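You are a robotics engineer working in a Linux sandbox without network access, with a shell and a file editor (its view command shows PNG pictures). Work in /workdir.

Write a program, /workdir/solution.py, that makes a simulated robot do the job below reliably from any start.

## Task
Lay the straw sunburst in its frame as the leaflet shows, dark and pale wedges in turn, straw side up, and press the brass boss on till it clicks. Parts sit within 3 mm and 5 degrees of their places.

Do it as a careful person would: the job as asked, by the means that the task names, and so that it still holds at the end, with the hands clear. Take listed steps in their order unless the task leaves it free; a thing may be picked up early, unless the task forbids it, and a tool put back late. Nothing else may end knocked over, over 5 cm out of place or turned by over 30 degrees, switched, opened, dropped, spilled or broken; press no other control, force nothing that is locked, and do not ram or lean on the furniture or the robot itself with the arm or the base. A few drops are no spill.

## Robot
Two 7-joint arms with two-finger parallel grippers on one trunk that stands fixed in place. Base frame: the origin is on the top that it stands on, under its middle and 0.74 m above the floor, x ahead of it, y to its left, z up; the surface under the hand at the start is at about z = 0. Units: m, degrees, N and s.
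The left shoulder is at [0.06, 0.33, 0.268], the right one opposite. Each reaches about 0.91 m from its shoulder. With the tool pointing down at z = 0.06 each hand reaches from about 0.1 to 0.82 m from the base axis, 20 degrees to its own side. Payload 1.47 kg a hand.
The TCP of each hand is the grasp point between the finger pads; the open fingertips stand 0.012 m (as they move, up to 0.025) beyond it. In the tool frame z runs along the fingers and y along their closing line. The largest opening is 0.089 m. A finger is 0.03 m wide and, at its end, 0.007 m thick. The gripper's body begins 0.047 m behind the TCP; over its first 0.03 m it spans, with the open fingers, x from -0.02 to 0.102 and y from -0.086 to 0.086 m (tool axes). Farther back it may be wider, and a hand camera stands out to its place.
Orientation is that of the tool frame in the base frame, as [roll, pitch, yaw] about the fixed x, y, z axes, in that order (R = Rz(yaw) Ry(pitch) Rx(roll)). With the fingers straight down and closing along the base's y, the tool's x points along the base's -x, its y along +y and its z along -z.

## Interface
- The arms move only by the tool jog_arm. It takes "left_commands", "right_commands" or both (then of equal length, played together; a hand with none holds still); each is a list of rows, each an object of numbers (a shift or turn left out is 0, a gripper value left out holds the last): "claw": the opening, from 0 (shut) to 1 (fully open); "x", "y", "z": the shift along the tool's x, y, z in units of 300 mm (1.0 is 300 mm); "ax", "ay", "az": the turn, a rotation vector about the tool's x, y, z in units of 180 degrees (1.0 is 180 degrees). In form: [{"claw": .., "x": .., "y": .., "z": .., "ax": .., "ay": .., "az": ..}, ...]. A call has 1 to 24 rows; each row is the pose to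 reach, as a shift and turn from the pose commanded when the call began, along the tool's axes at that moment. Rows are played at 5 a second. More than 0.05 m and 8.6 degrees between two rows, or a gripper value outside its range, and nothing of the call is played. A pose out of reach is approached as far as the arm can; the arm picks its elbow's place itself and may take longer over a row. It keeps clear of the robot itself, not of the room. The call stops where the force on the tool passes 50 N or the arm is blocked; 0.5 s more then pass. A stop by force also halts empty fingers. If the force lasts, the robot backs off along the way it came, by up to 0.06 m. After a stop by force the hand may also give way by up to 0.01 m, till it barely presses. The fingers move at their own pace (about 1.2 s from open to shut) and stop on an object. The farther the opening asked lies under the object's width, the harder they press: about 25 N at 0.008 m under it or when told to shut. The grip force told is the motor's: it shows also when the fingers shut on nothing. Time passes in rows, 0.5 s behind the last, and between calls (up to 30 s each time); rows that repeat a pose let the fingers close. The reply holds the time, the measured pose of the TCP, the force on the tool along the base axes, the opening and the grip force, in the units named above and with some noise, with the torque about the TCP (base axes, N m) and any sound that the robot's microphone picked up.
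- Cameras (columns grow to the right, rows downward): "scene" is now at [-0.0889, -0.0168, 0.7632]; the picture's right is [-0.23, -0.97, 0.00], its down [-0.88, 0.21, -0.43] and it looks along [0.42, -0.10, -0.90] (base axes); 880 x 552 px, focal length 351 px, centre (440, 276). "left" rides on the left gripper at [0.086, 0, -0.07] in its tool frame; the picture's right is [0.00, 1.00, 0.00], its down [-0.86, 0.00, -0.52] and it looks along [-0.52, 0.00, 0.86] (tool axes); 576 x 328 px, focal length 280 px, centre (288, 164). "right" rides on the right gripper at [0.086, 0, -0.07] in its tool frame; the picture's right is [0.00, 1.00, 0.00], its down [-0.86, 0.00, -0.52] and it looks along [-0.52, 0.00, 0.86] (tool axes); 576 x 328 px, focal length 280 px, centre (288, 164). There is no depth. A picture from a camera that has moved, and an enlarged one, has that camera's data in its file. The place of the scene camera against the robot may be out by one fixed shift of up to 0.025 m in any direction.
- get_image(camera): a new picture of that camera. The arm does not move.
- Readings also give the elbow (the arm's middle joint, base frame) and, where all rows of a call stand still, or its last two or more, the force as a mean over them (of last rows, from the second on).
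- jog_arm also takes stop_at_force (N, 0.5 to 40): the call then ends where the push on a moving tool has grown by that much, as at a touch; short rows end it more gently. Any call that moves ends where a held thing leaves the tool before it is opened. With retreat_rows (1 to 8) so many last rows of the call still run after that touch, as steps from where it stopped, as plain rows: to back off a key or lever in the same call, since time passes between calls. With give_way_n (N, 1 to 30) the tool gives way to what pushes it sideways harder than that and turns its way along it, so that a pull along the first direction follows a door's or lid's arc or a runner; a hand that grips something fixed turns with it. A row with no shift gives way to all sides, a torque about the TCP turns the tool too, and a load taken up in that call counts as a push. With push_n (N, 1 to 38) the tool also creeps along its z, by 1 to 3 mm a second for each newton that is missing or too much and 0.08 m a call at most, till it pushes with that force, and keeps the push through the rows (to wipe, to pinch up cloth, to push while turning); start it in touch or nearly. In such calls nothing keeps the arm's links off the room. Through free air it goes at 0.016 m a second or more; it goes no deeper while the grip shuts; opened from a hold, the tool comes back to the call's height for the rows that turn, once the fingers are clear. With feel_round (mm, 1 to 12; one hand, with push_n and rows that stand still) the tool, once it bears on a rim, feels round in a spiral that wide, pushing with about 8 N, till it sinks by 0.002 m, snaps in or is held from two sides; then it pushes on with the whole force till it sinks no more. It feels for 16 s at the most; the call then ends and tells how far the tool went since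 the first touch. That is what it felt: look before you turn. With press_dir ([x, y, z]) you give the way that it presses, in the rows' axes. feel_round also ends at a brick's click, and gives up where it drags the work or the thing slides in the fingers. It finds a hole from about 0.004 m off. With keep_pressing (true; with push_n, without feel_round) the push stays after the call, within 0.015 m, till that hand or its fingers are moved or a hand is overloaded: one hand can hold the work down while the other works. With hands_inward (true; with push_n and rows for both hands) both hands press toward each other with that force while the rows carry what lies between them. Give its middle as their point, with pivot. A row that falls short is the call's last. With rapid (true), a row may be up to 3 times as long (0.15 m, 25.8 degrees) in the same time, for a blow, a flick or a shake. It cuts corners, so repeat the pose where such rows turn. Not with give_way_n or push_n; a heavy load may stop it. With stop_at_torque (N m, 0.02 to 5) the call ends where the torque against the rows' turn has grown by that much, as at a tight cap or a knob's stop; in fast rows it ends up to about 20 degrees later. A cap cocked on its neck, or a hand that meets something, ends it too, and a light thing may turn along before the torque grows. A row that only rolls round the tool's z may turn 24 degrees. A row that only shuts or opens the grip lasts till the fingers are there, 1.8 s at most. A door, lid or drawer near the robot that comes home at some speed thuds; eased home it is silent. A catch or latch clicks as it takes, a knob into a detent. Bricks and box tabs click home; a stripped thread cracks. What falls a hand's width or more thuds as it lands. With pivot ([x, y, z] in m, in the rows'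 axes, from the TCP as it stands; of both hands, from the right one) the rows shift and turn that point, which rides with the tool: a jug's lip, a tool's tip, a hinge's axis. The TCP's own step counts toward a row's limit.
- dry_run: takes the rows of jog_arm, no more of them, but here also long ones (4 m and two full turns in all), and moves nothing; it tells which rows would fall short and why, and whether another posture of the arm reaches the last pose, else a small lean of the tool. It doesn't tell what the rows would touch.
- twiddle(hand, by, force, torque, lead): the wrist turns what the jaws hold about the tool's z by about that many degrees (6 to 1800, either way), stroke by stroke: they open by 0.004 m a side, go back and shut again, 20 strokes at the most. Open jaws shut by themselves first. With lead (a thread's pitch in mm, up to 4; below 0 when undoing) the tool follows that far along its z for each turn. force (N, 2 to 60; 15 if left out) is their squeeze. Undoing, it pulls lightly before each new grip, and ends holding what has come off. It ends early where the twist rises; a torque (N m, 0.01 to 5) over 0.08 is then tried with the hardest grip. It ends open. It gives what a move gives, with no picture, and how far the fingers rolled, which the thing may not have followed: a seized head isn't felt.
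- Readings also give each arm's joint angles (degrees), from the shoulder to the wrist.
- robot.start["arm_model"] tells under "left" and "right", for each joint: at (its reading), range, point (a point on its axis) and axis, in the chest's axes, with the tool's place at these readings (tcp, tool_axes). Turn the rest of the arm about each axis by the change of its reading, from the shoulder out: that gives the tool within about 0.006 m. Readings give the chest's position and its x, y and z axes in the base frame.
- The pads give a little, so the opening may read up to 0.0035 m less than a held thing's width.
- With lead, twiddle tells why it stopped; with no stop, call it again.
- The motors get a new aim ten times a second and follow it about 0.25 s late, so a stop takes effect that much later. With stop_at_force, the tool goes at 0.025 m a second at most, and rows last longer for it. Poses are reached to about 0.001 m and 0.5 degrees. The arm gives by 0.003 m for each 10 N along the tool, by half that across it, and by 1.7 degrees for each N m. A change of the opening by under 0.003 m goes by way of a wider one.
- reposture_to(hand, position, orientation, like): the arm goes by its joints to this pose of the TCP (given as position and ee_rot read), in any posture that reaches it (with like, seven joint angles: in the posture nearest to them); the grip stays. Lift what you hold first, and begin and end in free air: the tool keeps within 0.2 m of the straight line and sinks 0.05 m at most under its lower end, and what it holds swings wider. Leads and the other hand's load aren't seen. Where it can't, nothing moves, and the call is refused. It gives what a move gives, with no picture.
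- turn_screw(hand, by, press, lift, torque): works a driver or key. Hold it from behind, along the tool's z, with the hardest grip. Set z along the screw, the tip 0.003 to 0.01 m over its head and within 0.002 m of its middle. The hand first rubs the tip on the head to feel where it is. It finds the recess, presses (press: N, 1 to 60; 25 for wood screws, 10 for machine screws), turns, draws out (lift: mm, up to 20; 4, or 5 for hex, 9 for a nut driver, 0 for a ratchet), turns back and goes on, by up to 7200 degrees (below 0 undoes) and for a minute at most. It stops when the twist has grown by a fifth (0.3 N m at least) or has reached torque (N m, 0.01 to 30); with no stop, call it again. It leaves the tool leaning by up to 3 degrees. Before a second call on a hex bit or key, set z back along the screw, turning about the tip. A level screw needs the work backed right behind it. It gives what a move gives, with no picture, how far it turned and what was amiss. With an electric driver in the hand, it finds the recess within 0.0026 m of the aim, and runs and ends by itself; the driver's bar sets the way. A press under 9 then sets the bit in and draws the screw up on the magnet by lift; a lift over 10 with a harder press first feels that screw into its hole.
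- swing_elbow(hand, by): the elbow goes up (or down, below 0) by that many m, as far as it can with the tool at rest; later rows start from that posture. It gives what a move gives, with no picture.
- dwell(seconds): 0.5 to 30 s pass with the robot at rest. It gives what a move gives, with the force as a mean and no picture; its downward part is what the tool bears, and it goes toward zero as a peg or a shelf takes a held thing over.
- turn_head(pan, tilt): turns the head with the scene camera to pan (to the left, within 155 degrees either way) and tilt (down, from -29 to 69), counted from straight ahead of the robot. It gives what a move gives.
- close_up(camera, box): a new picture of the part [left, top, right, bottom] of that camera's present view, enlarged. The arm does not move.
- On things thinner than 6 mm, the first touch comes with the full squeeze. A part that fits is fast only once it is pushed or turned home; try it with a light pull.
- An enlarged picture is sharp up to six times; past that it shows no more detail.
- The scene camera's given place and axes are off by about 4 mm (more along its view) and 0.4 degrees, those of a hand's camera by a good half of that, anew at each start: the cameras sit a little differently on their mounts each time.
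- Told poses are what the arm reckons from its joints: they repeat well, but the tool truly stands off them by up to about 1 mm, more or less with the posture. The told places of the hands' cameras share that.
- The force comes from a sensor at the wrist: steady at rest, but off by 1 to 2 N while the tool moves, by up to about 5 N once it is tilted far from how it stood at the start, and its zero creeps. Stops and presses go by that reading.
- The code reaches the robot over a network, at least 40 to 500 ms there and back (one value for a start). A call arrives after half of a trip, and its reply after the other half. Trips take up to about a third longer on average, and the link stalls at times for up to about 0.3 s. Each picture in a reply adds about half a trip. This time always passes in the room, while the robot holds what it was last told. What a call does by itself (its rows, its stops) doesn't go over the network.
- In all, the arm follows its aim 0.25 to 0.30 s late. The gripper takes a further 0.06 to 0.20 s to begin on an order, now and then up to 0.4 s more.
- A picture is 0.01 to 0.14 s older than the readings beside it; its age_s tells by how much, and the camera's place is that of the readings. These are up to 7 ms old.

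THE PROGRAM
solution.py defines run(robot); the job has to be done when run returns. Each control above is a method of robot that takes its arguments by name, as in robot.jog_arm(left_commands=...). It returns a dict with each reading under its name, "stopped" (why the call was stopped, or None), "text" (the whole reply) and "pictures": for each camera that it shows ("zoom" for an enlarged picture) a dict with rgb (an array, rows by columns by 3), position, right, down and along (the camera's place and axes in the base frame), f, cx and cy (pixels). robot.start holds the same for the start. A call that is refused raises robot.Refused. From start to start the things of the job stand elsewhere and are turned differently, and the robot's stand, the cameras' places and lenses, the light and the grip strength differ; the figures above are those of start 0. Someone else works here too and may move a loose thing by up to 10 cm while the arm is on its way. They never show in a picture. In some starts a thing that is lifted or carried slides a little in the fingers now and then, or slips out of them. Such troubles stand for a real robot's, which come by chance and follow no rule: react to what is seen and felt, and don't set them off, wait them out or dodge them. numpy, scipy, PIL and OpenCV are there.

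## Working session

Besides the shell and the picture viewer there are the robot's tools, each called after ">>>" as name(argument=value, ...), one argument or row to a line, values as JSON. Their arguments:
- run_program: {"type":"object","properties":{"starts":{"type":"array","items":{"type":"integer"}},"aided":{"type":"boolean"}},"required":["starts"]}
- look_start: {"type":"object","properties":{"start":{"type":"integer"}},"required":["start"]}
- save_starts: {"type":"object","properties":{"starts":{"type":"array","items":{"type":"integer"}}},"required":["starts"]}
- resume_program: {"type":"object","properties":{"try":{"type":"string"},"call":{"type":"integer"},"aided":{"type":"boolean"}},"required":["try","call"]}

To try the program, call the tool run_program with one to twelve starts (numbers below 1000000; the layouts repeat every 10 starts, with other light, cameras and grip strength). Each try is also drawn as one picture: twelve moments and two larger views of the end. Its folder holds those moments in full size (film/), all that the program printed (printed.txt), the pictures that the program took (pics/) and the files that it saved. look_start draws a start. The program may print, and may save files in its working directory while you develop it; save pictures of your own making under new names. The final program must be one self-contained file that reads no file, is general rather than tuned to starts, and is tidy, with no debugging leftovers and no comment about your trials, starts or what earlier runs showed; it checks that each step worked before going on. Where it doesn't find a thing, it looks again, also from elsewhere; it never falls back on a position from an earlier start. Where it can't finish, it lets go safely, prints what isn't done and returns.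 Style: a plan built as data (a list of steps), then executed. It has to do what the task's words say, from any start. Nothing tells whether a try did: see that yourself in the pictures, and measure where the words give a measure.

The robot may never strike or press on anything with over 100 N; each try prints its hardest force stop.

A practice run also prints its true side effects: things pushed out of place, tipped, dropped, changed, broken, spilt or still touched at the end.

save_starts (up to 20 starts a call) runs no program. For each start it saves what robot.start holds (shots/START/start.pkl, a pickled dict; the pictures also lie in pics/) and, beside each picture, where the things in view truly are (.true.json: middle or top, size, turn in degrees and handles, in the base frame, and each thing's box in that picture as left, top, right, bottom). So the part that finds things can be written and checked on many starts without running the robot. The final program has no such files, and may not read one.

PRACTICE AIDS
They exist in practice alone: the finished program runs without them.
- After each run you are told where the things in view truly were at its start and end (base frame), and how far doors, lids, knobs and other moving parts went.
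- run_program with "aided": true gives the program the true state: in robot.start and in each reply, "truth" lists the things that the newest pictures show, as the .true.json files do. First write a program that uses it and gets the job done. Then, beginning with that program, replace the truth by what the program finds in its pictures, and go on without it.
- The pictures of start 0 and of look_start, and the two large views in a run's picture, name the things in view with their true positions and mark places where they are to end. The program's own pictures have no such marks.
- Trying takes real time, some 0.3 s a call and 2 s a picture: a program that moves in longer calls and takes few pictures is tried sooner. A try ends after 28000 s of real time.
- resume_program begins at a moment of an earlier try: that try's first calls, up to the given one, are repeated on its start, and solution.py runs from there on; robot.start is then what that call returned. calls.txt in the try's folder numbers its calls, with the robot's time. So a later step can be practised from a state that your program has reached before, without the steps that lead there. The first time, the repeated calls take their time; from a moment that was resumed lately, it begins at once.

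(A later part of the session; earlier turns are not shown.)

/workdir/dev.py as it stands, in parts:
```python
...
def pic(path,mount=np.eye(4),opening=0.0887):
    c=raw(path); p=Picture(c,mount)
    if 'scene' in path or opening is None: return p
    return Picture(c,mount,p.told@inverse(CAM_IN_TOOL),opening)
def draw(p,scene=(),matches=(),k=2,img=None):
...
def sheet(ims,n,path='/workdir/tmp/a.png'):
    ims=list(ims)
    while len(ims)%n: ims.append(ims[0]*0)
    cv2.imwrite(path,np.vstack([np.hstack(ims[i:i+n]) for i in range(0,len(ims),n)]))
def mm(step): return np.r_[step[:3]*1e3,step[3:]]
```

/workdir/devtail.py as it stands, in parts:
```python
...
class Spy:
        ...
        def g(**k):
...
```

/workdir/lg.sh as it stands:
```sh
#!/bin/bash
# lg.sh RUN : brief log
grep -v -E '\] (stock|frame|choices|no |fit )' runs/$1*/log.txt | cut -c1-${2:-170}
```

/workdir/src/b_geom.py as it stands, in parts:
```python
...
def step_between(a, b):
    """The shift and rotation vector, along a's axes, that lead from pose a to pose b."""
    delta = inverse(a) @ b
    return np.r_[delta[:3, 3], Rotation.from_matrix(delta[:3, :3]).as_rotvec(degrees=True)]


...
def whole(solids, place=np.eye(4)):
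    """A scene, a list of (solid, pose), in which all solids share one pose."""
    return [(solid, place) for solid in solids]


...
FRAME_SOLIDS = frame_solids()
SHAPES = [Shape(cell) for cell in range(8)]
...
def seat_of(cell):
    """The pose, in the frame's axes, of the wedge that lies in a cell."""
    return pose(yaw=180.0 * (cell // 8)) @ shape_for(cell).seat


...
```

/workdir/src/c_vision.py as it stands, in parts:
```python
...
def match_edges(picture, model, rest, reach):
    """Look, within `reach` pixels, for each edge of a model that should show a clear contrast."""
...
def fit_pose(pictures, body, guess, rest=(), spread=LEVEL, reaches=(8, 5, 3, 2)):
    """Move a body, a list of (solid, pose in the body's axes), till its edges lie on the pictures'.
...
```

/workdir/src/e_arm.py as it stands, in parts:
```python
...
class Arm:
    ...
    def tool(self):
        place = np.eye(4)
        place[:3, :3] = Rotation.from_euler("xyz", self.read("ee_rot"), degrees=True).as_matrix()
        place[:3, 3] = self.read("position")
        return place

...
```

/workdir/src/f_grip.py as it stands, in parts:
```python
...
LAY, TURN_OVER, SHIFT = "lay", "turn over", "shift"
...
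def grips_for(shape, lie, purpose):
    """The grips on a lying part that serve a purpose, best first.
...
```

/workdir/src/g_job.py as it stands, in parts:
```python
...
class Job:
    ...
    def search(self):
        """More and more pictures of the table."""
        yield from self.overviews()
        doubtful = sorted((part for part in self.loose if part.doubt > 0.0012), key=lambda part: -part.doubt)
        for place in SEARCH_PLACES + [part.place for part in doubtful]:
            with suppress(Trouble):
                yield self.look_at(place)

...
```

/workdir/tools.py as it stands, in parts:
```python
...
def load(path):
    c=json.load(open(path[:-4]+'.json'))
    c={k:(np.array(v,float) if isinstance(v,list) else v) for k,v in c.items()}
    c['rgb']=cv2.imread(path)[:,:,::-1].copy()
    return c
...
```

```bash
cd /workdir && for s in 1 2 3 5; do echo "--- $s"; ./lg.sh 017_start$s 200 | sed -n '/shares/,$p' | head -50; done
```

```text
--- 1
[1018s #645 w1704] shares [1.   1.   1.   0.99 1.   1.   1.   1.   1.   1.   1.   1.   1.   0.   1.   1.  ]
[1018s #645 w1704] ===== 6
[1027s #654 w1721] case 1 pale wedge 6
[1027s #654 w1725] traced [1.29 1.3  1.29 1.25] [1.11 1.11 1.11 1.13] [0.97 0.97 0.97 0.94] 214 lie 0 tilt 3.73 [239.29 -68.99   8.9 ] 130.43
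[1027s #654 w1725] off seat 6 [0.56 1.36 0.97]
[1027s #654 w1725] ===== boss
[1027s #654 w1725] part brass boss [ 458.25 -239.25    0.      0.      0.      6.75] 2.93
[1027s #655 w1729] chosen lay 0.0 (120, 0) grip [  0.     0.   -24.47] open 12.0 twist -113.92
[1037s #659 w1739] chosen lay 0.0 (120, 0) grip [  0.     0.   -24.47] open 8.0 twist -111.49
[1046s #665 w1751] gripped 54.0 54.1 [-0.26  0.04 -0.73 -0.    0.2   0.13] [  14.5   12.    -1.7  141.4    1.1   26.7 -112.3]
[1050s #668 w1762] held 0.86 63 [ 0.39 -1.49  0.13  0.    0.26 -0.  ] tilt 0.18 op 54.1
[1054s #672 w1769] held 0.82 61 [ 0.07 -0.3  -0.23 -0.03 -0.05 -0.  ] tilt 0.21 op 54.1
[1060s #676 w1780] boss down 6.36
[1062s #677 w1784]   >> jog_arm the right tool went since the first touch: [-0.0002, -0.0002, -0.0008]
[1062s #677 w1784]   >> jog_arm heard: snap
[1062s #677 w1784]   >> jog_arm stopped in row 7 (right hand): it sank and bears again, or is held from two sides; the commanded pose is now the measured one
[1062s #677 w1784] felt stopped in row 7 (right hand): it sank and bears again, or is held from two sides; the commanded pose is now the measured one [-0.   -0.25  0.44  0.1  -0.12  0.23]
[1062s #678 w1786] held 0.83 62 [ 0.1   0.02 -0.25 -0.02 -0.14 -0.  ] tilt 0.2 op 54.1
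[1062s #678 w1786] boss at [ -0.27  -0.02  27.55  -0.2   -0.03 -81.9 ]
[1078s #686 w1806] press 15 -0.46 [ 0.25 -0.15  0.56 -0.2   0.   -0.04] [True, False]
[1084s #689 w1815] time {'jog_arm': 1467, 'n_jog_arm': 499, 'reposture_to': 86, 'n_reposture_to': 23, 'turn_head': 1, 'n_turn_head': 1, 'get_image': 157, 'n_get_image': 107, 'dry_run': 56, 'n_dry_run'
--- 2
[1070s #685 w1756] shares [1.   1.   1.   1.   1.   0.99 0.99 1.   1.   1.   1.   1.   1.   1.   1.   1.  ]
[1070s #685 w1756] ===== boss
[1070s #685 w1756] part brass boss [ 533.  -149.     0.     0.     0.     4.5] 0.87
[1070s #686 w1756] chosen lay 0.08 (150, 0) grip [  0.     0.   -24.47] open 12.0 twist -133.55
[1073s #689 w1761] chosen lay 0.03 (150, 0) grip [  0.     0.   -24.47] open 12.0 twist -131.61
[1082s #694 w1771] gripped 54.0 53.6 [-0.11 -0.15 -0.43  0.    0.2  -0.01] [  27.6   25.5   -6.7  120.2    5.3   34.7 -135.4]
[1088s #697 w1786] held 0.87 66 [ 0.96 -0.91  0.34 -0.02 -0.24 -0.  ] tilt 0.43 op 53.6
[1092s #701 w1794] held 0.79 60 [ 0.38 -0.19 -0.42 -0.02 -0.27  0.  ] tilt 0.07 op 53.6
[1098s #705 w1807] boss down 1.28
[1098s #706 w1809] held 0.76 50 [ 2.24 -1.85 -2.92 -0.   -4.5  -0.  ] tilt 4.57 op 53.6
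[1098s #706 w1809] boss at [  -2.34   -0.52   26.26   -4.94   -2.7  -123.93]
[1112s #713 w1825]   >> jog_arm heard: snap
[1115s #714 w1829] press 15 0.04 [ 1.01 -0.23  0.76  0.1  -0.2   0.05] [True, False]
[1122s #717 w1837] time {'jog_arm': 1431, 'n_jog_arm': 492, 'reposture_to': 110, 'n_reposture_to': 32, 'turn_head': 1, 'n_turn_head': 1, 'get_image': 175, 'n_get_image': 120, 'dry_run': 64, 'n_dry_run
--- 3
[1019s #741 w1749] shares [1.   1.   1.   1.   1.   1.   1.   0.99 1.   1.   1.   1.   1.   1.   1.   1.  ]
[1019s #741 w1749] ===== boss
[1019s #741 w1749] part brass boss [ 487.75 -247.5     0.      0.      0.     -7.5 ] 1.83
[1019s #742 w1750] chosen lay 1.91 (225, 0) grip [  0.     0.   -24.51] open 8.0 twist 153.41
[1027s #746 w1763] chosen lay 1.74 (225, 0) grip [  0.     0.   -24.51] open 12.0 twist 150.62
[1036s #752 w1773] gripped 53.79 53.2 [ 0.18  0.12 -0.49  0.   -0.   -0.01] [ -6.9  16.2  17.  136.1  -9.8  28.7 157.8]
[1042s #756 w1787] held 0.83 64 [ 0.83  0.58  0.21  0.01 -0.03 -0.  ] tilt 0.25 op 53.2
[1045s #760 w1793] held 0.79 60 [ 0.63  0.23 -0.19  0.01 -0.25 -0.  ] tilt 0.49 op 53.2
[1050s #764 w1802] boss down 5.94
[1052s #765 w1808]   >> jog_arm the right tool went since the first touch: [0.0, 0.0001, -0.0013]
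[1052s #765 w1808]   >> jog_arm heard: snap
[1052s #765 w1808]   >> jog_arm stopped in row 10 (right hand): it sank and bears again, or is held from two sides; the commanded pose is now the measured one
[1052s #765 w1808] felt stopped in row 10 (right hand): it sank and bears again, or is held from two sides; the commanded pose is now the measured one [ 0.23 -0.35  1.16  0.17 -0.31 -0.42]
[1052s #766 w1810] held 0.67 53 [ 0.36  0.03  0.38  0.03 -0.14  0.  ] tilt 0.5 op 53.2
[1052s #766 w1810] boss at [ -0.46   0.34  27.18   0.71   0.01 161.29]
[1068s #774 w1829] press 15 -0.66 [ 0.94 -0.6   0.76 -0.1   0.1   0.04] [True, False]
[1074s #777 w1836] time {'jog_arm': 1452, 'n_jog_arm': 547, 'reposture_to': 104, 'n_reposture_to': 28, 'turn_head': 1, 'n_turn_head': 1, 'get_image': 162, 'n_get_image': 125, 'dry_run': 59, 'n_dry_run
--- 5
[1311s #772 w2145] shares [1.   1.   1.   1.   0.99 1.   0.99 0.99 1.   1.   1.   1.   1.   1.   1.   1.  ]
[1311s #772 w2145] ===== boss
[1311s #772 w2145] part brass boss [ 493.75 -109.5     0.      0.      0.      6.  ] 2.95
[1311s #773 w2146] chosen lay 0.0 (0, 0) grip [  0.     0.   -24.47] open 12.0 twist 20.93
[1316s #776 w2153] chosen lay 0.0 (0, 0) grip [  0.     0.   -24.47] open 12.0 twist 23.68
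[1326s #781 w2163] gripped 54.0 53.9 [ 0.06  0.51 -0.83 -0.3   0.2  -0.05] [ 25.5  22.    1.3 125.6  -1.7  32.4  25. ]
[1330s #784 w2172] held 0.76 61 [-5.22  0.76 -5.93  0.03 -1.68 -0.  ] tilt 1.6 op 53.9
[1334s #788 w2180] held 0.77 62 [ 0.03 -0.08 -0.08  0.01 -0.38  0.  ] tilt 0.21 op 53.9
[1340s #791 w2189] boss down 2.46
[1340s #792 w2191] held 0.75 60 [ 0.28  0.12  0.83  0.01 -0.18  0.  ] tilt 0.15 op 53.9
[1340s #792 w2191] boss at [-0.01  0.1  30.92 -0.23 -0.06 25.93]
[1358s #800 w2211] press 15 7.84 [ 4.12  0.26 -6.54  0.2   0.3  -0.08] [False, False]
[1361s #801 w2216] press 25 7.84 [ 5.1   0.07 -6.04  0.1   0.5   0.02] [False, False]
[1364s #802 w2220] press 38 7.84 [ 8.27 -0.5  -5.24  0.1   1.   -0.08] [False, False]
[1364s #802 w2220] TROUBLE it hasn't clicked
[1365s #803 w2223] TROUBLE the right arm stopped short (None)
[1366s #804 w2224] ===== boss
[1379s #814 w2240] case 3 brass boss
[1379s #814 w2242] traced [0.74 0.77 0.75 0.67] [0.48 0.5  0.42 0.42] [0.88 0.87 0.88 0.87] 186 lie 0 tilt 12.19 [ 366.11 -180.35   31.32] 39.24
[1379s #814 w2242] part brass boss [ 366.11 -180.35   31.32   -1.58   12.33   38.82] 1.0
[1379s #815 w2244] chosen lay 0.0 (0, 0) grip [  0.     0.   -24.47] open 12.0 twist -13.2
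[1394s #822 w2255] gripped 54.0 53.7 [-0.18  0.48  0.98 -0.1  -0.18  0.05] [ 29.3   3.9  -3.2 143.1  -0.1  45.3 -12.7]
[1397s #825 w2260] held 0.85 68 [ 0.21  0.13  0.57 -0.03  0.6   0.  ] tilt 0.76 op 53.7
[1401s #829 w2267] held 0.78 60 [-0.58  0.2  -0.26 -0.03  0.6  -0.  ] tilt 0.62 op 53.7
[1406s #831 w2273] boss down 5.69
[1408s #832 w2277]   >> jog_arm the right tool went since the first touch: [0.0, 0.0, -0.0011]
[1408s #832 w2277]   >> jog_arm heard: snap
[1408s #832 w2277]   >> jog_arm stopped in row 7 (right hand): it sank and bears again, or is held from two sides; the commanded pose is now the measured one
[1408s #832 w2277] felt stopped in row 7 (right hand): it sank and bears again, or is held from two sides; the commanded pose is now the measured one [-0.52  0.31  1.1   0.33 -0.32 -0.22]
[1408s #833 w2279] held 0.92 46 [-8.    0.21 -4.26  0.   -0.67  0.  ] tilt 0.48 op 53.7
[1408s #833 w2279] boss at [-7.62 -3.87 22.48  0.33 -0.26 26.36]
[1411s #834 w2282]   >> jog_arm heard: pop
[1411s #835 w2284] held 0.77 64 [-1.42  0.04 -0.83  0.   -1.25 -0.  ] tilt 1.63 op 53.7
[1415s #839 w2292] held 0.74 62 [ 0.02 -0.23  0.36 -0.   -0.53 -0.  ] tilt 0.76 op 53.7
[1423s #843 w2302] boss down 2.66
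[1423s #844 w2303] held 0.77 65 [ 0.61  0.38  0.38  0.01 -0.07  0.  ] tilt 0.17 op 53.7
[1423s #844 w2304] boss at [-0.45  1.02 30.86  0.09 -0.07 26.21]
[1440s #852 w2321] press 15 7.74 [ 4.7  -0.01 -6.24 -0.1   1.   -0.18] [True, False]
[1442s #853 w2326] press 25 7.74 [ 6.09  0.11 -5.54  0.    1.2  -0.18] [True, False]
[1445s #854 w2330] press 38 7.74 [ 7.83 -0.27 -5.04 -0.1   1.4  -0.08] [True, False]
[1445s #854 w2330] TROUBLE it hasn't clicked
[1447s #855 w2333] time {'jog_arm': 1844, 'n_jog_arm': 614, 'reposture_to': 119, 'n_reposture_to': 31, 'turn_head': 1, 'n_turn_head': 1, 'get_image': 218, 'n_get_image': 136, 'dry_run': 89, 'n_dry_run
```

```bash
cd /workdir && ls runs/017_start4/pics | grep png | head -40 | tr '\n' ' '; sed -n 1,60p runs/017_start4/log.txt | grep -E 'frame|fit ' | cut -c1-120; sed -n 44,60p runs/017_start4/calls.txt | cut -c1-150
```

```text
000_left.png 000_right.png 000_scene.png 011_scene.png 017_left.png 019_left.png 022_left.png 025_left.png 032_right.png 034_right.png 037_right.png 039_right.png 044_scene.png 045_right.png 046_left.png 051_left.png 063_left.png 068_left.png 073_left.png 077_left.png 082_left.png 087_left.png 109_left.png 120_left.png 126_left.png 132_left.png 138_left.png 142_left.png 149_left.png 154_left.png 176_right.png 187_right.png 192_right.png 201_right.png 208_left.png 219_left.png 224_left.png 229_left.png 232_left.png 241_left.png [90s #39 w130] fit 1.0 106 [ 0.08 -0.23 -0.    0.   -0.   -0.5 ]
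[105s #49 w154] frame 0.97 893 [-0.04 -0.08 -0.15  0.   -0.06 -0.05]
[110s #54 w163] frame 0.89 752 [-0.26  0.22 -0.23 -0.01 -0.06 -0.02]
[116s #58 w173] frame 0.95 868 [ 0.19  0.12 -0.13  0.   -0.05 -0.04]
[119s #61 w180] frame 0.9 779 [ 0.01  0.05 -0.14 -0.01 -0.07 -0.02]
[126s #65 w191] frame 0.95 880 [ 0.14  0.07 -0.43 -0.01 -0.06 -0.04]
[131s #70 w201] frame 0.89 770 [-0.05 -0.01 -0.19 -0.01 -0.08 -0.01]
[158s #88 w241] fit 1.0 106 [ 0.56  0.28 -0.    0.   -0.   -0.18]
[172s #98 w262] frame 0.96 852 [ 0.04  0.03 -0.27 -0.01 -0.05 -0.03]
[177s #103 w271] frame 0.88 710 [ 0.04 -0.1  -0.23 -0.01 -0.06 -0.03]
[185s #109 w284] frame 0.94 823 [ 0.09  0.16 -0.32 -0.01 -0.05 -0.03]
[190s #114 w294] frame 0.91 740 [ 0.03  0.04 -0.25 -0.02 -0.07 -0.02]
[193s #118 w301] frame 0.87 741 [-0.05  0.14 -0.13 -0.01 -0.05 -0.03]
[201s #124 w316] frame 0.95 820 [ 0.18  0.22 -0.48 -0.01 -0.05 -0.04]
[206s #129 w326] frame 0.93 770 [-0.12  0.17 -0.14 -0.01 -0.06 -0.04]
44 94.4 s jog_arm
45 96.9 s jog_arm
46 98.5 s jog_arm
47 100.0 s jog_arm
48 104.7 s jog_arm
49 104.8 s get_image
50 106.2 s jog_arm
51 107.0 s jog_arm
52 107.9 s jog_arm
53 109.8 s jog_arm
54 110.0 s get_image
55 111.8 s jog_arm
56 114.5 s jog_arm
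57 116.1 s jog_arm
58 116.3 s get_image
59 117.4 s jog_arm
60 119.3 s jog_arm
```

```bash
cd /workdir && cat > t13.py <<'E'
from dev import *
d='runs/017_start4/'
st=pickle.load(open(d+'state_04.pkl','rb')); mount,F,_=st['arms'][1]
sh=SHAPES[1]; g=grips_for(sh,0,LAY)[0]
ims=[]
for n in (63,68,73,77):
    p=pic(d+f'pics/{n:03d}_left.png',mount,.0281); panel=whole(FRAME_SOLIDS,F)
    guess=p.tool@g.held
    f=fit_pose([p],whole([sh.solid]),guess,panel,(0.003, 0.001, 0.001, 0.2, 0.8, 3.0))
    f2=fit_pose([p],whole([sh.solid]),guess,panel,(0.003, 0.001, 0.00001, 0.2, 0.01, 3.0))
    print(f.support,f.count,mm(step_between(guess,f.place)),f2.support,mm(step_between(guess,f2.place)), mm(step_between(F@seat_of(1),guess)))
    im=draw(p,[(sh.solid,f.place)],[match_edges(p,[(sh.solid,f.place)],panel,3)],k=3)
    ims.append(im[300:984,550:1180])
sheet(ims[:2],2)
E
python t13.py
```

```text
0.8450704225352113 120 [-0.71 -0.4  -0.81  0.05  0.7   0.07] 0.821917808219178 [-0.24 -0.46 -0.    0.04  0.   -0.14] [ 1.7  -0.15 34.03 -0.27 -0.5  -0.22]
0.68 102 [ 0.11 -0.4  -0.36  0.04 -0.13  0.09] 0.7039473684210527 [ 0.45 -0.17 -0.    0.04 -0.    0.47] [ 1.7   0.74 13.66 -0.37 -1.47 -0.59]
0.8027210884353742 118 [-0.72 -0.31 -1.21  0.01 -0.38  0.25] 0.6986301369863014 [-0.4  -0.58 -0.    0.02 -0.    0.32] [ 1.16  0.31 28.99 -0.13 -1.03 -0.55]
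0.7066666666666667 106 [-0.61 -0.23 -1.47  0.03 -0.33  0.51] 0.5548387096774193 [ 0.22 -0.11 -0.    0.02 -0.    1.07] [ 1.88  0.52 14.6  -0.32 -0.36 -0.57]
```

View /workdir/tmp/a.png

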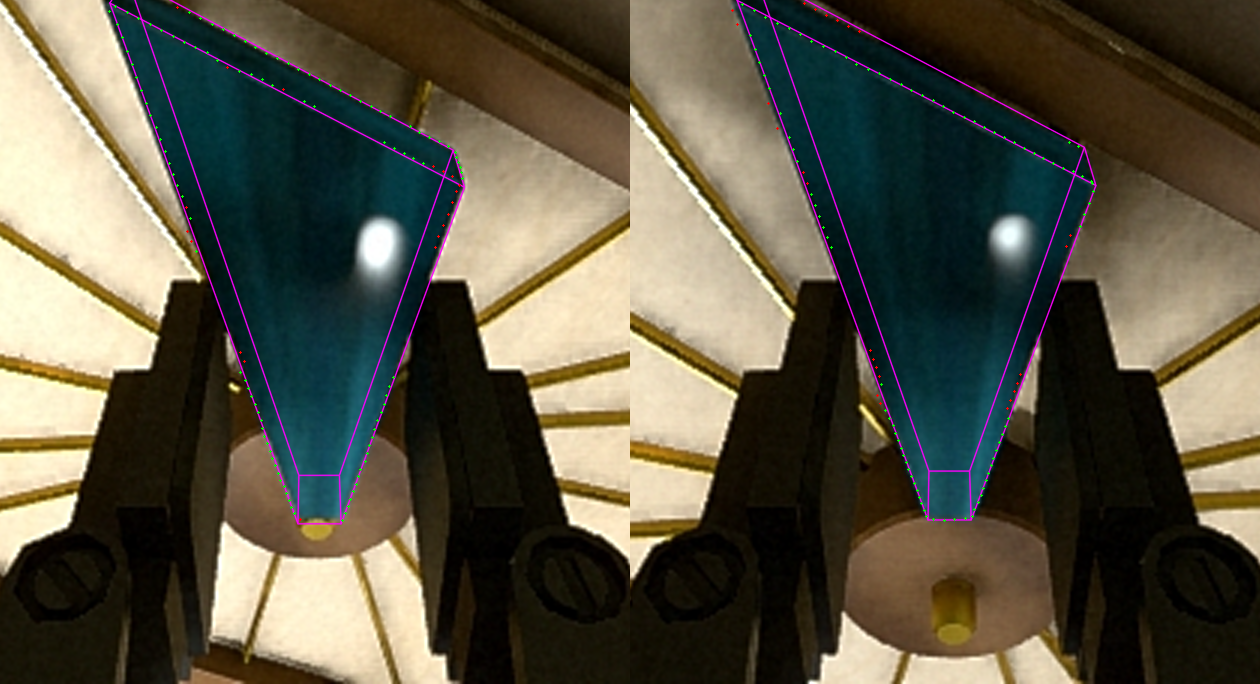

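```bash
cd /workdir && for s in 1 2 3 5; do echo "--- $s"; grep -E '\] down ' runs/017_start$s/log.txt | awk '{printf "%s ",$5}'; echo; echo -n 'seat: '; grep -E '\] seated ' runs/017_start$s/log.txt | awk '{printf "%s:%s ",$5,$6}'; echo; python - <<E
import re,numpy as np
np.set_printoptions(precision=2,suppress=True,linewidth=200)
cum=None;rows=[]
for l in open('runs/017_start$s/log.txt'):
    if '] gripped' in l: cum=np.zeros(6);k=0
    m=re.search(r'\] held (\S+) (\d+) \[(.*?)\]',l)
    if m:
        v=np.array(m[3].split(),float); cum=cum+v;k+=1
        if k==2: rows.append(cum.copy())
        if np.abs(v[:3]).max()>2 or np.abs(v[3:]).max()>3: print('   ',l.strip()[:120])
rows=np.array(rows); print('z after two',rows[:,2]); print('x',rows[:,0])
E
done
```

```text
--- 1
0.07 -0.09 0.12 0.17 0.59 0.5 -0.01 2.53 5.23 0.7 1.01 0.14 2.51 2.08 7.34 -0.18 -0.28 0.26 1.23 0.16 2.27 0.55 
seat: 1:0.79 15:0.83 13:0.82 11:0.94 7:1.0 9:1.0 3:1.0 5:0.99 2:1.0 0:1.0 14:0.92 12:1.0 4:1.0 6:1.0 8:1.0 10:1.0 
z after two [-0.02 -0.14 -0.47  0.79 -1.   -0.48 -0.37 -0.62 -0.43 -0.4   0.44 -0.09 -0.3  -0.39  0.02 -0.84 -0.12 -0.1 ]
x [-0.24 -1.32  0.43  0.96 -0.57  0.2  -0.5  -0.72 -0.46 -0.82 -0.6  -0.23 -0.13  0.04  0.65 -0.01 -0.14  0.46]
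--- 2
-0.7 -0.06 0.24 -1.56 -0.72 2.08 7.2 -1.24 0.4 0.3 0.42 -0.21 -0.21 -0.72 0.31 0.65 0.51 0.28 
seat: 1:0.98 15:0.87 13:0.85 11:0.88 7:1.0 9:0.9 3:1.0 5:1.0 2:1.0 0:1.0 14:0.87 12:1.0 4:1.0 6:1.0 8:1.0 10:1.0 
    [369s #221 w536] held 0.71 35 [ 4.77 -0.41  0.63 -0.01 -5.82  0.27] tilt 6.02 op 24.4
    [472s #279 w709] held 0.82 62 [-1.13 -0.25 -0.88 -0.02 -4.99  0.38] tilt 4.99 op 32.4
    [478s #284 w723] held 0.84 61 [ 4.59  0.4  -3.78 -0.01  0.57  0.16] tilt 0.59 op 32.4
    [498s #300 w766] held 0.83 52 [-0.77  0.35 -0.39 -0.02 -5.87  0.23] tilt 6.0 op 32.0
    [540s #330 w850] held 0.83 63 [ 3.53  0.14 -1.6  -0.01 -0.56 -0.52] tilt 0.66 op 33.2
    [547s #335 w863] held 0.83 60 [ 0.04 -0.92 -1.3  -0.03 -5.93  0.62] tilt 5.59 op 33.2
    [581s #360 w928] held 0.91 169 [ 2.88  0.46 -0.37 -0.05  0.91 -0.05] tilt 0.82 op 31.6
    [897s #566 w1457] held 0.93 159 [ 2.24  0.43 -0.62 -0.02  1.33  0.02] tilt 1.13 op 35.2
    [1098s #706 w1809] held 0.76 50 [ 2.24 -1.85 -2.92 -0.   -4.5  -0.  ] tilt 4.57 op 53.6
z after two [-0.83 -1.09 -0.3   0.71 -0.75 -4.66 -2.9  -0.56 -0.92 -0.25 -0.85 -0.39 -0.83 -0.67  0.2  -0.43 -0.46 -0.08]
x [-0.29 -0.34  0.76  6.13 -0.76  3.46  3.57  3.03  0.43 -0.52 -0.63 -0.21 -1.1   1.82  0.76 -0.57  0.61  1.34]
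--- 3
-1.9 7.9 0.52 0.28 -0.26 -0.03 5.45 0.36 5.78 0.28 0.7 0.59 6.84 -0.86 0.61 0.33 -0.25 0.59 0.71 0.51 
seat: 1:0.87 15:0.87 13:0.99 11:0.98 7:1.0 9:0.92 3:1.0 5:0.88 2:0.67 0:1.0 14:0.95 12:1.0 4:1.0 6:1.0 8:1.0 10:1.0 
    [195s #115 w290] held 0.77 44 [-3.33 -0.66  0.46  0.01 -0.2   0.19] tilt 0.57 op 28.4
    [204s #125 w310] held 0.8 48 [ 2.04 -1.28 -1.34  0.04 -5.35 -0.87] tilt 5.26 op 28.4
    [521s #363 w864] held 0.86 63 [ 0.56  0.13 -1.58  0.   -5.55 -0.02] tilt 5.88 op 34.0
    [570s #395 w948] held 0.88 86 [-2.03  0.13  0.08  0.03  0.1  -0.06] tilt 0.12 op 32.8
z after two [-1.79 -1.63 -0.53  0.76 -0.54 -0.08 -1.23 -0.07 -0.58 -0.01 -0.12 -1.25  0.1  -0.57 -0.44 -0.02 -0.46 -0.06  0.02]
x [-0.78  1.81  0.6  -0.42  1.46  0.85  0.94 -0.61 -0.25 -1.69 -0.38 -1.54  0.14 -0.1  -0.82  0.45 -0.56 -0.87  1.46]
--- 5
-0.46 3.97 6.5 0.71 -0.08 0.0 9.22 9.53 11.04 1.57 10.46 -1.3 -0.29 0.24 0.57 0.23 1.83 -0.27 6.42 5.2 3.56 0.85 9.49 0.9 0.04 -1.04 
seat: 1:0.99 15:0.92 13:0.98 11:0.99 7:1.0 9:0.87 3:1.0 5:1.0 2:1.0 0:0.78 14:1.0 12:0.99 4:0.98 6:0.97 8:1.0 10:1.0 
    [179s #89 w250] held 0.83 53 [ 2.04  0.09 -0.79 -0.16 -5.55  3.09] tilt 5.23 op 27.9
    [364s #201 w530] held 0.81 52 [-3.14  1.22  1.68 -0.01 -1.05 -0.26] tilt 1.11 op 28.8
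    [648s #369 w1029] held 0.86 70 [ 0.09 -0.39 -1.67  0.03 -5.52 -0.53] tilt 5.63 op 34.1
    [1105s #653 w1830] held 0.77 62 [-2.48  0.19  1.82  0.   -1.07 -0.52] tilt 0.8 op 20.5
    [1162s #684 w1914] held 0.97 147 [ 2.63 -0.06 -0.32 -0.06  1.09 -0.41] tilt 1.31 op 19.6
    [1208s #712 w1986] held 0.91 115 [ 4.14 -0.06 -1.01  0.    3.16 -0.52] tilt 3.06 op 30.8
    [1330s #784 w2172] held 0.76 61 [-5.22  0.76 -5.93  0.03 -1.68 -0.  ] tilt 1.6 op 53.9
    [1408s #833 w2279] held 0.92 46 [-8.    0.21 -4.26  0.   -0.67  0.  ] tilt 0.48 op 53.7
z after two [-0.49 -1.73  0.03  0.32  0.83 -0.01  1.17 -2.55 -0.61 -0.28 -0.29 -0.43  0.67  0.78 -1.21 -0.53  2.18 -0.77 -0.95 -0.82 -6.01  0.31]
x [-1.08  1.48 -0.06  0.5  -2.44  3.15 -2.55  0.74  0.64  0.1  -0.42  0.2  -0.72 -0.74 -1.16  1.08 -2.59  2.61  4.1  -0.95 -5.19 -0.37]
```

```bash
cd /workdir && ./lg.sh 017_start1 130 | grep -B11 "doesn't go down" | grep -v '>>'; echo; ./lg.sh 017_start5 130 | grep -B11 "doesn't go down" | grep -v '>>'
```

```text
[635s #389 w1029] chosen lay 0.0 (0, 0) grip [-15.    -1.5  -36.49] open 12.0 twist 92.89
[644s #395 w1042] gripped 20.24 20.3 [ 0.14 -0.12 -0.11 -0.6  -0.    0.1 ] [ 11.6  27.1  27.4 119.  -19.5  38.8 106.6]
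[648s #398 w1051] held 0.88 135 [-0.16 -0.11  0.54 -0.05  0.72  0.22] tilt 0.82 op 20.3
[654s #403 w1063] held 0.97 157 [-0.44 -0.38 -0.1  -0.04  0.05 -0.19] tilt 0.03 op 20.3
[660s #407 w1074] down 2.51 [-0.5  -0.13 -2.52  0.04  0.04 -0.05] [ -2.1  -7.3  28.1 159.7   6.6  27.   69.6]
[662s #409 w1079] held 0.87 127 [ 0.06  0.25 -0.11 -0.06  0.28 -0.01] tilt 0.26 op 20.3
[668s #414 w1089] held 0.99 135 [ 0.22  0.09 -0.   -0.03  0.09  0.06] tilt 0.32 op 20.3
[673s #417 w1100] down 2.08 [ 0.89  0.02 -2.07 -0.06 -0.34 -0.08] [ -2.1  -7.2  28.  159.7   6.6  27.   69.6]
[675s #419 w1106] held 0.89 130 [ 0.07 -0.03 -0.08 -0.04  0.08 -0.04] tilt 0.28 op 20.3
[679s #423 w1116] held 1.0 134 [-0.34 -0.05 -0.05 -0.03 -0.05  0.04] tilt 0.22 op 20.3
[685s #427 w1125] down 7.34 [ 0.91  0.27 -7.32  0.17 -0.17  0.47] [ -1.7  -8.5  27.7 159.8   7.3  27.8  69.4]
[687s #428 w1128] TROUBLE it doesn't go down into its cell

[352s #193 w505] gripped 28.39 28.8 [ 0.38  0.08 -0.45  0.2   0.2  -0.08] [-17.8  19.3 -14.4 129.9   9.5  31.5 -18.9]
[357s #196 w516] held 0.67 54 [ 0.7  -0.69 -0.85 -0.02  0.47 -0.24] tilt 0.38 op 28.8
[364s #201 w530] held 0.81 52 [-3.14  1.22  1.68 -0.01 -1.05 -0.26] tilt 1.11 op 28.8
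[366s #203 w534] held 0.88 49 [-0.44  0.5   0.19 -0.   -0.08  0.13] tilt 0.19 op 28.8
[371s #206 w542] down 9.22 [ 0.39 -0.81 -9.21  0.04 -0.23  0.12] [ 15.1 -11.8  22.7 164.6   9.2  26.2  58.9]
[372s #208 w548] held 0.6 42 [-0.88 -0.44  0.68  0.01 -0.39 -0.04] tilt 0.65 op 28.8
[377s #211 w556] held 0.78 50 [ 0.28  0.24 -0.08 -0.    0.06 -0.04] tilt 0.17 op 28.4
[383s #215 w565] down 9.53 [ 0.77 -0.02 -9.52  0.34 -0.15  0.39] [ 15.  -12.1  23.  165.    9.1  25.6  59.2]
[385s #217 w570] held 0.59 41 [-0.46 -0.21  0.38  0.   -0.22  0.05] tilt 0.34 op 28.4
[392s #222 w580] held 0.67 43 [ 0.24 -0.    0.14 -0.   -0.01 -0.06] tilt 0.19 op 28.4
[397s #225 w588] down 11.04 [  0.01  -0.1  -11.05   0.44   0.01  -0.07] [ 15.3 -12.7  23.3 165.4   9.2  25.5  59.2]
[399s #226 w591] TROUBLE it doesn't go down into its cell
--
[939s #549 w1543] gripped 44.67 44.9 [-0.38 -0.26 -0.04  0.1   0.1  -0.07] [111.5 -58.8 -71.  178.7 -70.2  59.1  -3.9]
[943s #552 w1554] held 0.94 128 [-1.43  0.18 -1.08  0.01  1.23 -0.08] tilt 1.33 op 44.9
[948s #556 w1565] held 0.87 136 [ 0.27 -0.05 -0.13  0.02 -0.26 -0.13] tilt 0.43 op 44.9
[953s #558 w1574] down 6.42 [-0.06  0.06 -6.42 -0.08 -0.09 -0.21] [129.1 -52.9 -92.2 143.5 -67.2  58.9  -4.6]
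[955s #560 w1579] held 0.9 130 [-0.57 -0.14 -0.77  0.03  0.26 -0.05] tilt 0.17 op 44.9
[959s #563 w1588] held 0.84 131 [ 0.9  -0.    0.86  0.03 -0.32  0.03] tilt 0.48 op 44.9
[962s #566 w1594] held 0.85 132 [-1.27  0.02 -0.9   0.03  0.37 -0.02] tilt 0.38 op 44.9
[968s #570 w1606] down 5.2 [ 0.12 -0.13 -5.2   0.01  0.1   0.38] [128.7 -52.3 -92.4 143.9 -66.9  57.7  -4.5]
[970s #572 w1611] held 0.89 130 [ 0.44 -0.08  0.01  0.04 -0.46  0.03] tilt 0.65 op 44.9
[976s #577 w1622] held 0.87 139 [ 1.06  0.23  1.08  0.01 -0.64  0.1 ] tilt 0.23 op 44.9
[983s #581 w1634] down 3.56 [-1.38 -0.28 -3.57  0.06 -0.5   0.22] [130.4 -50.8 -93.3 143.2 -66.   58.1  -4.4]
[985s #582 w1638] TROUBLE it doesn't go down into its cell
```

```bash
cd /workdir && cat > pn.py <<'E'
import glob,os
def pic_of(run,call):
    """path of the picture taken by call number"""
    calls=[int(l.split()[0]) for l in open(f'runs/{run}/calls.txt') if 'get_image' in l or 'close_up' in l]
    pics=sorted((p for p in glob.glob(f'runs/{run}/pics/*.png') if not os.path.basename(p).startswith('000')),key=lambda p:int(os.path.basename(p).split('_')[0]))
    assert len(calls)==len(pics),(len(calls),len(pics))
    return pics[calls.index(call)]
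E
python - <<'E'
from dev import *
from pn import *
L=[('017_start2',279),('017_start2',284),('017_start3',363),('017_start5',201),('017_start5',784),('017_start5',833),('017_start2',706),('017_start1',668)]
ims=[cv2.resize(cv2.imread(pic_of(*a))[20:328,140:440],None,fx=1.3,fy=1.3) for a in L]
sheet(ims,4)
E
```

```text
(no output)
```

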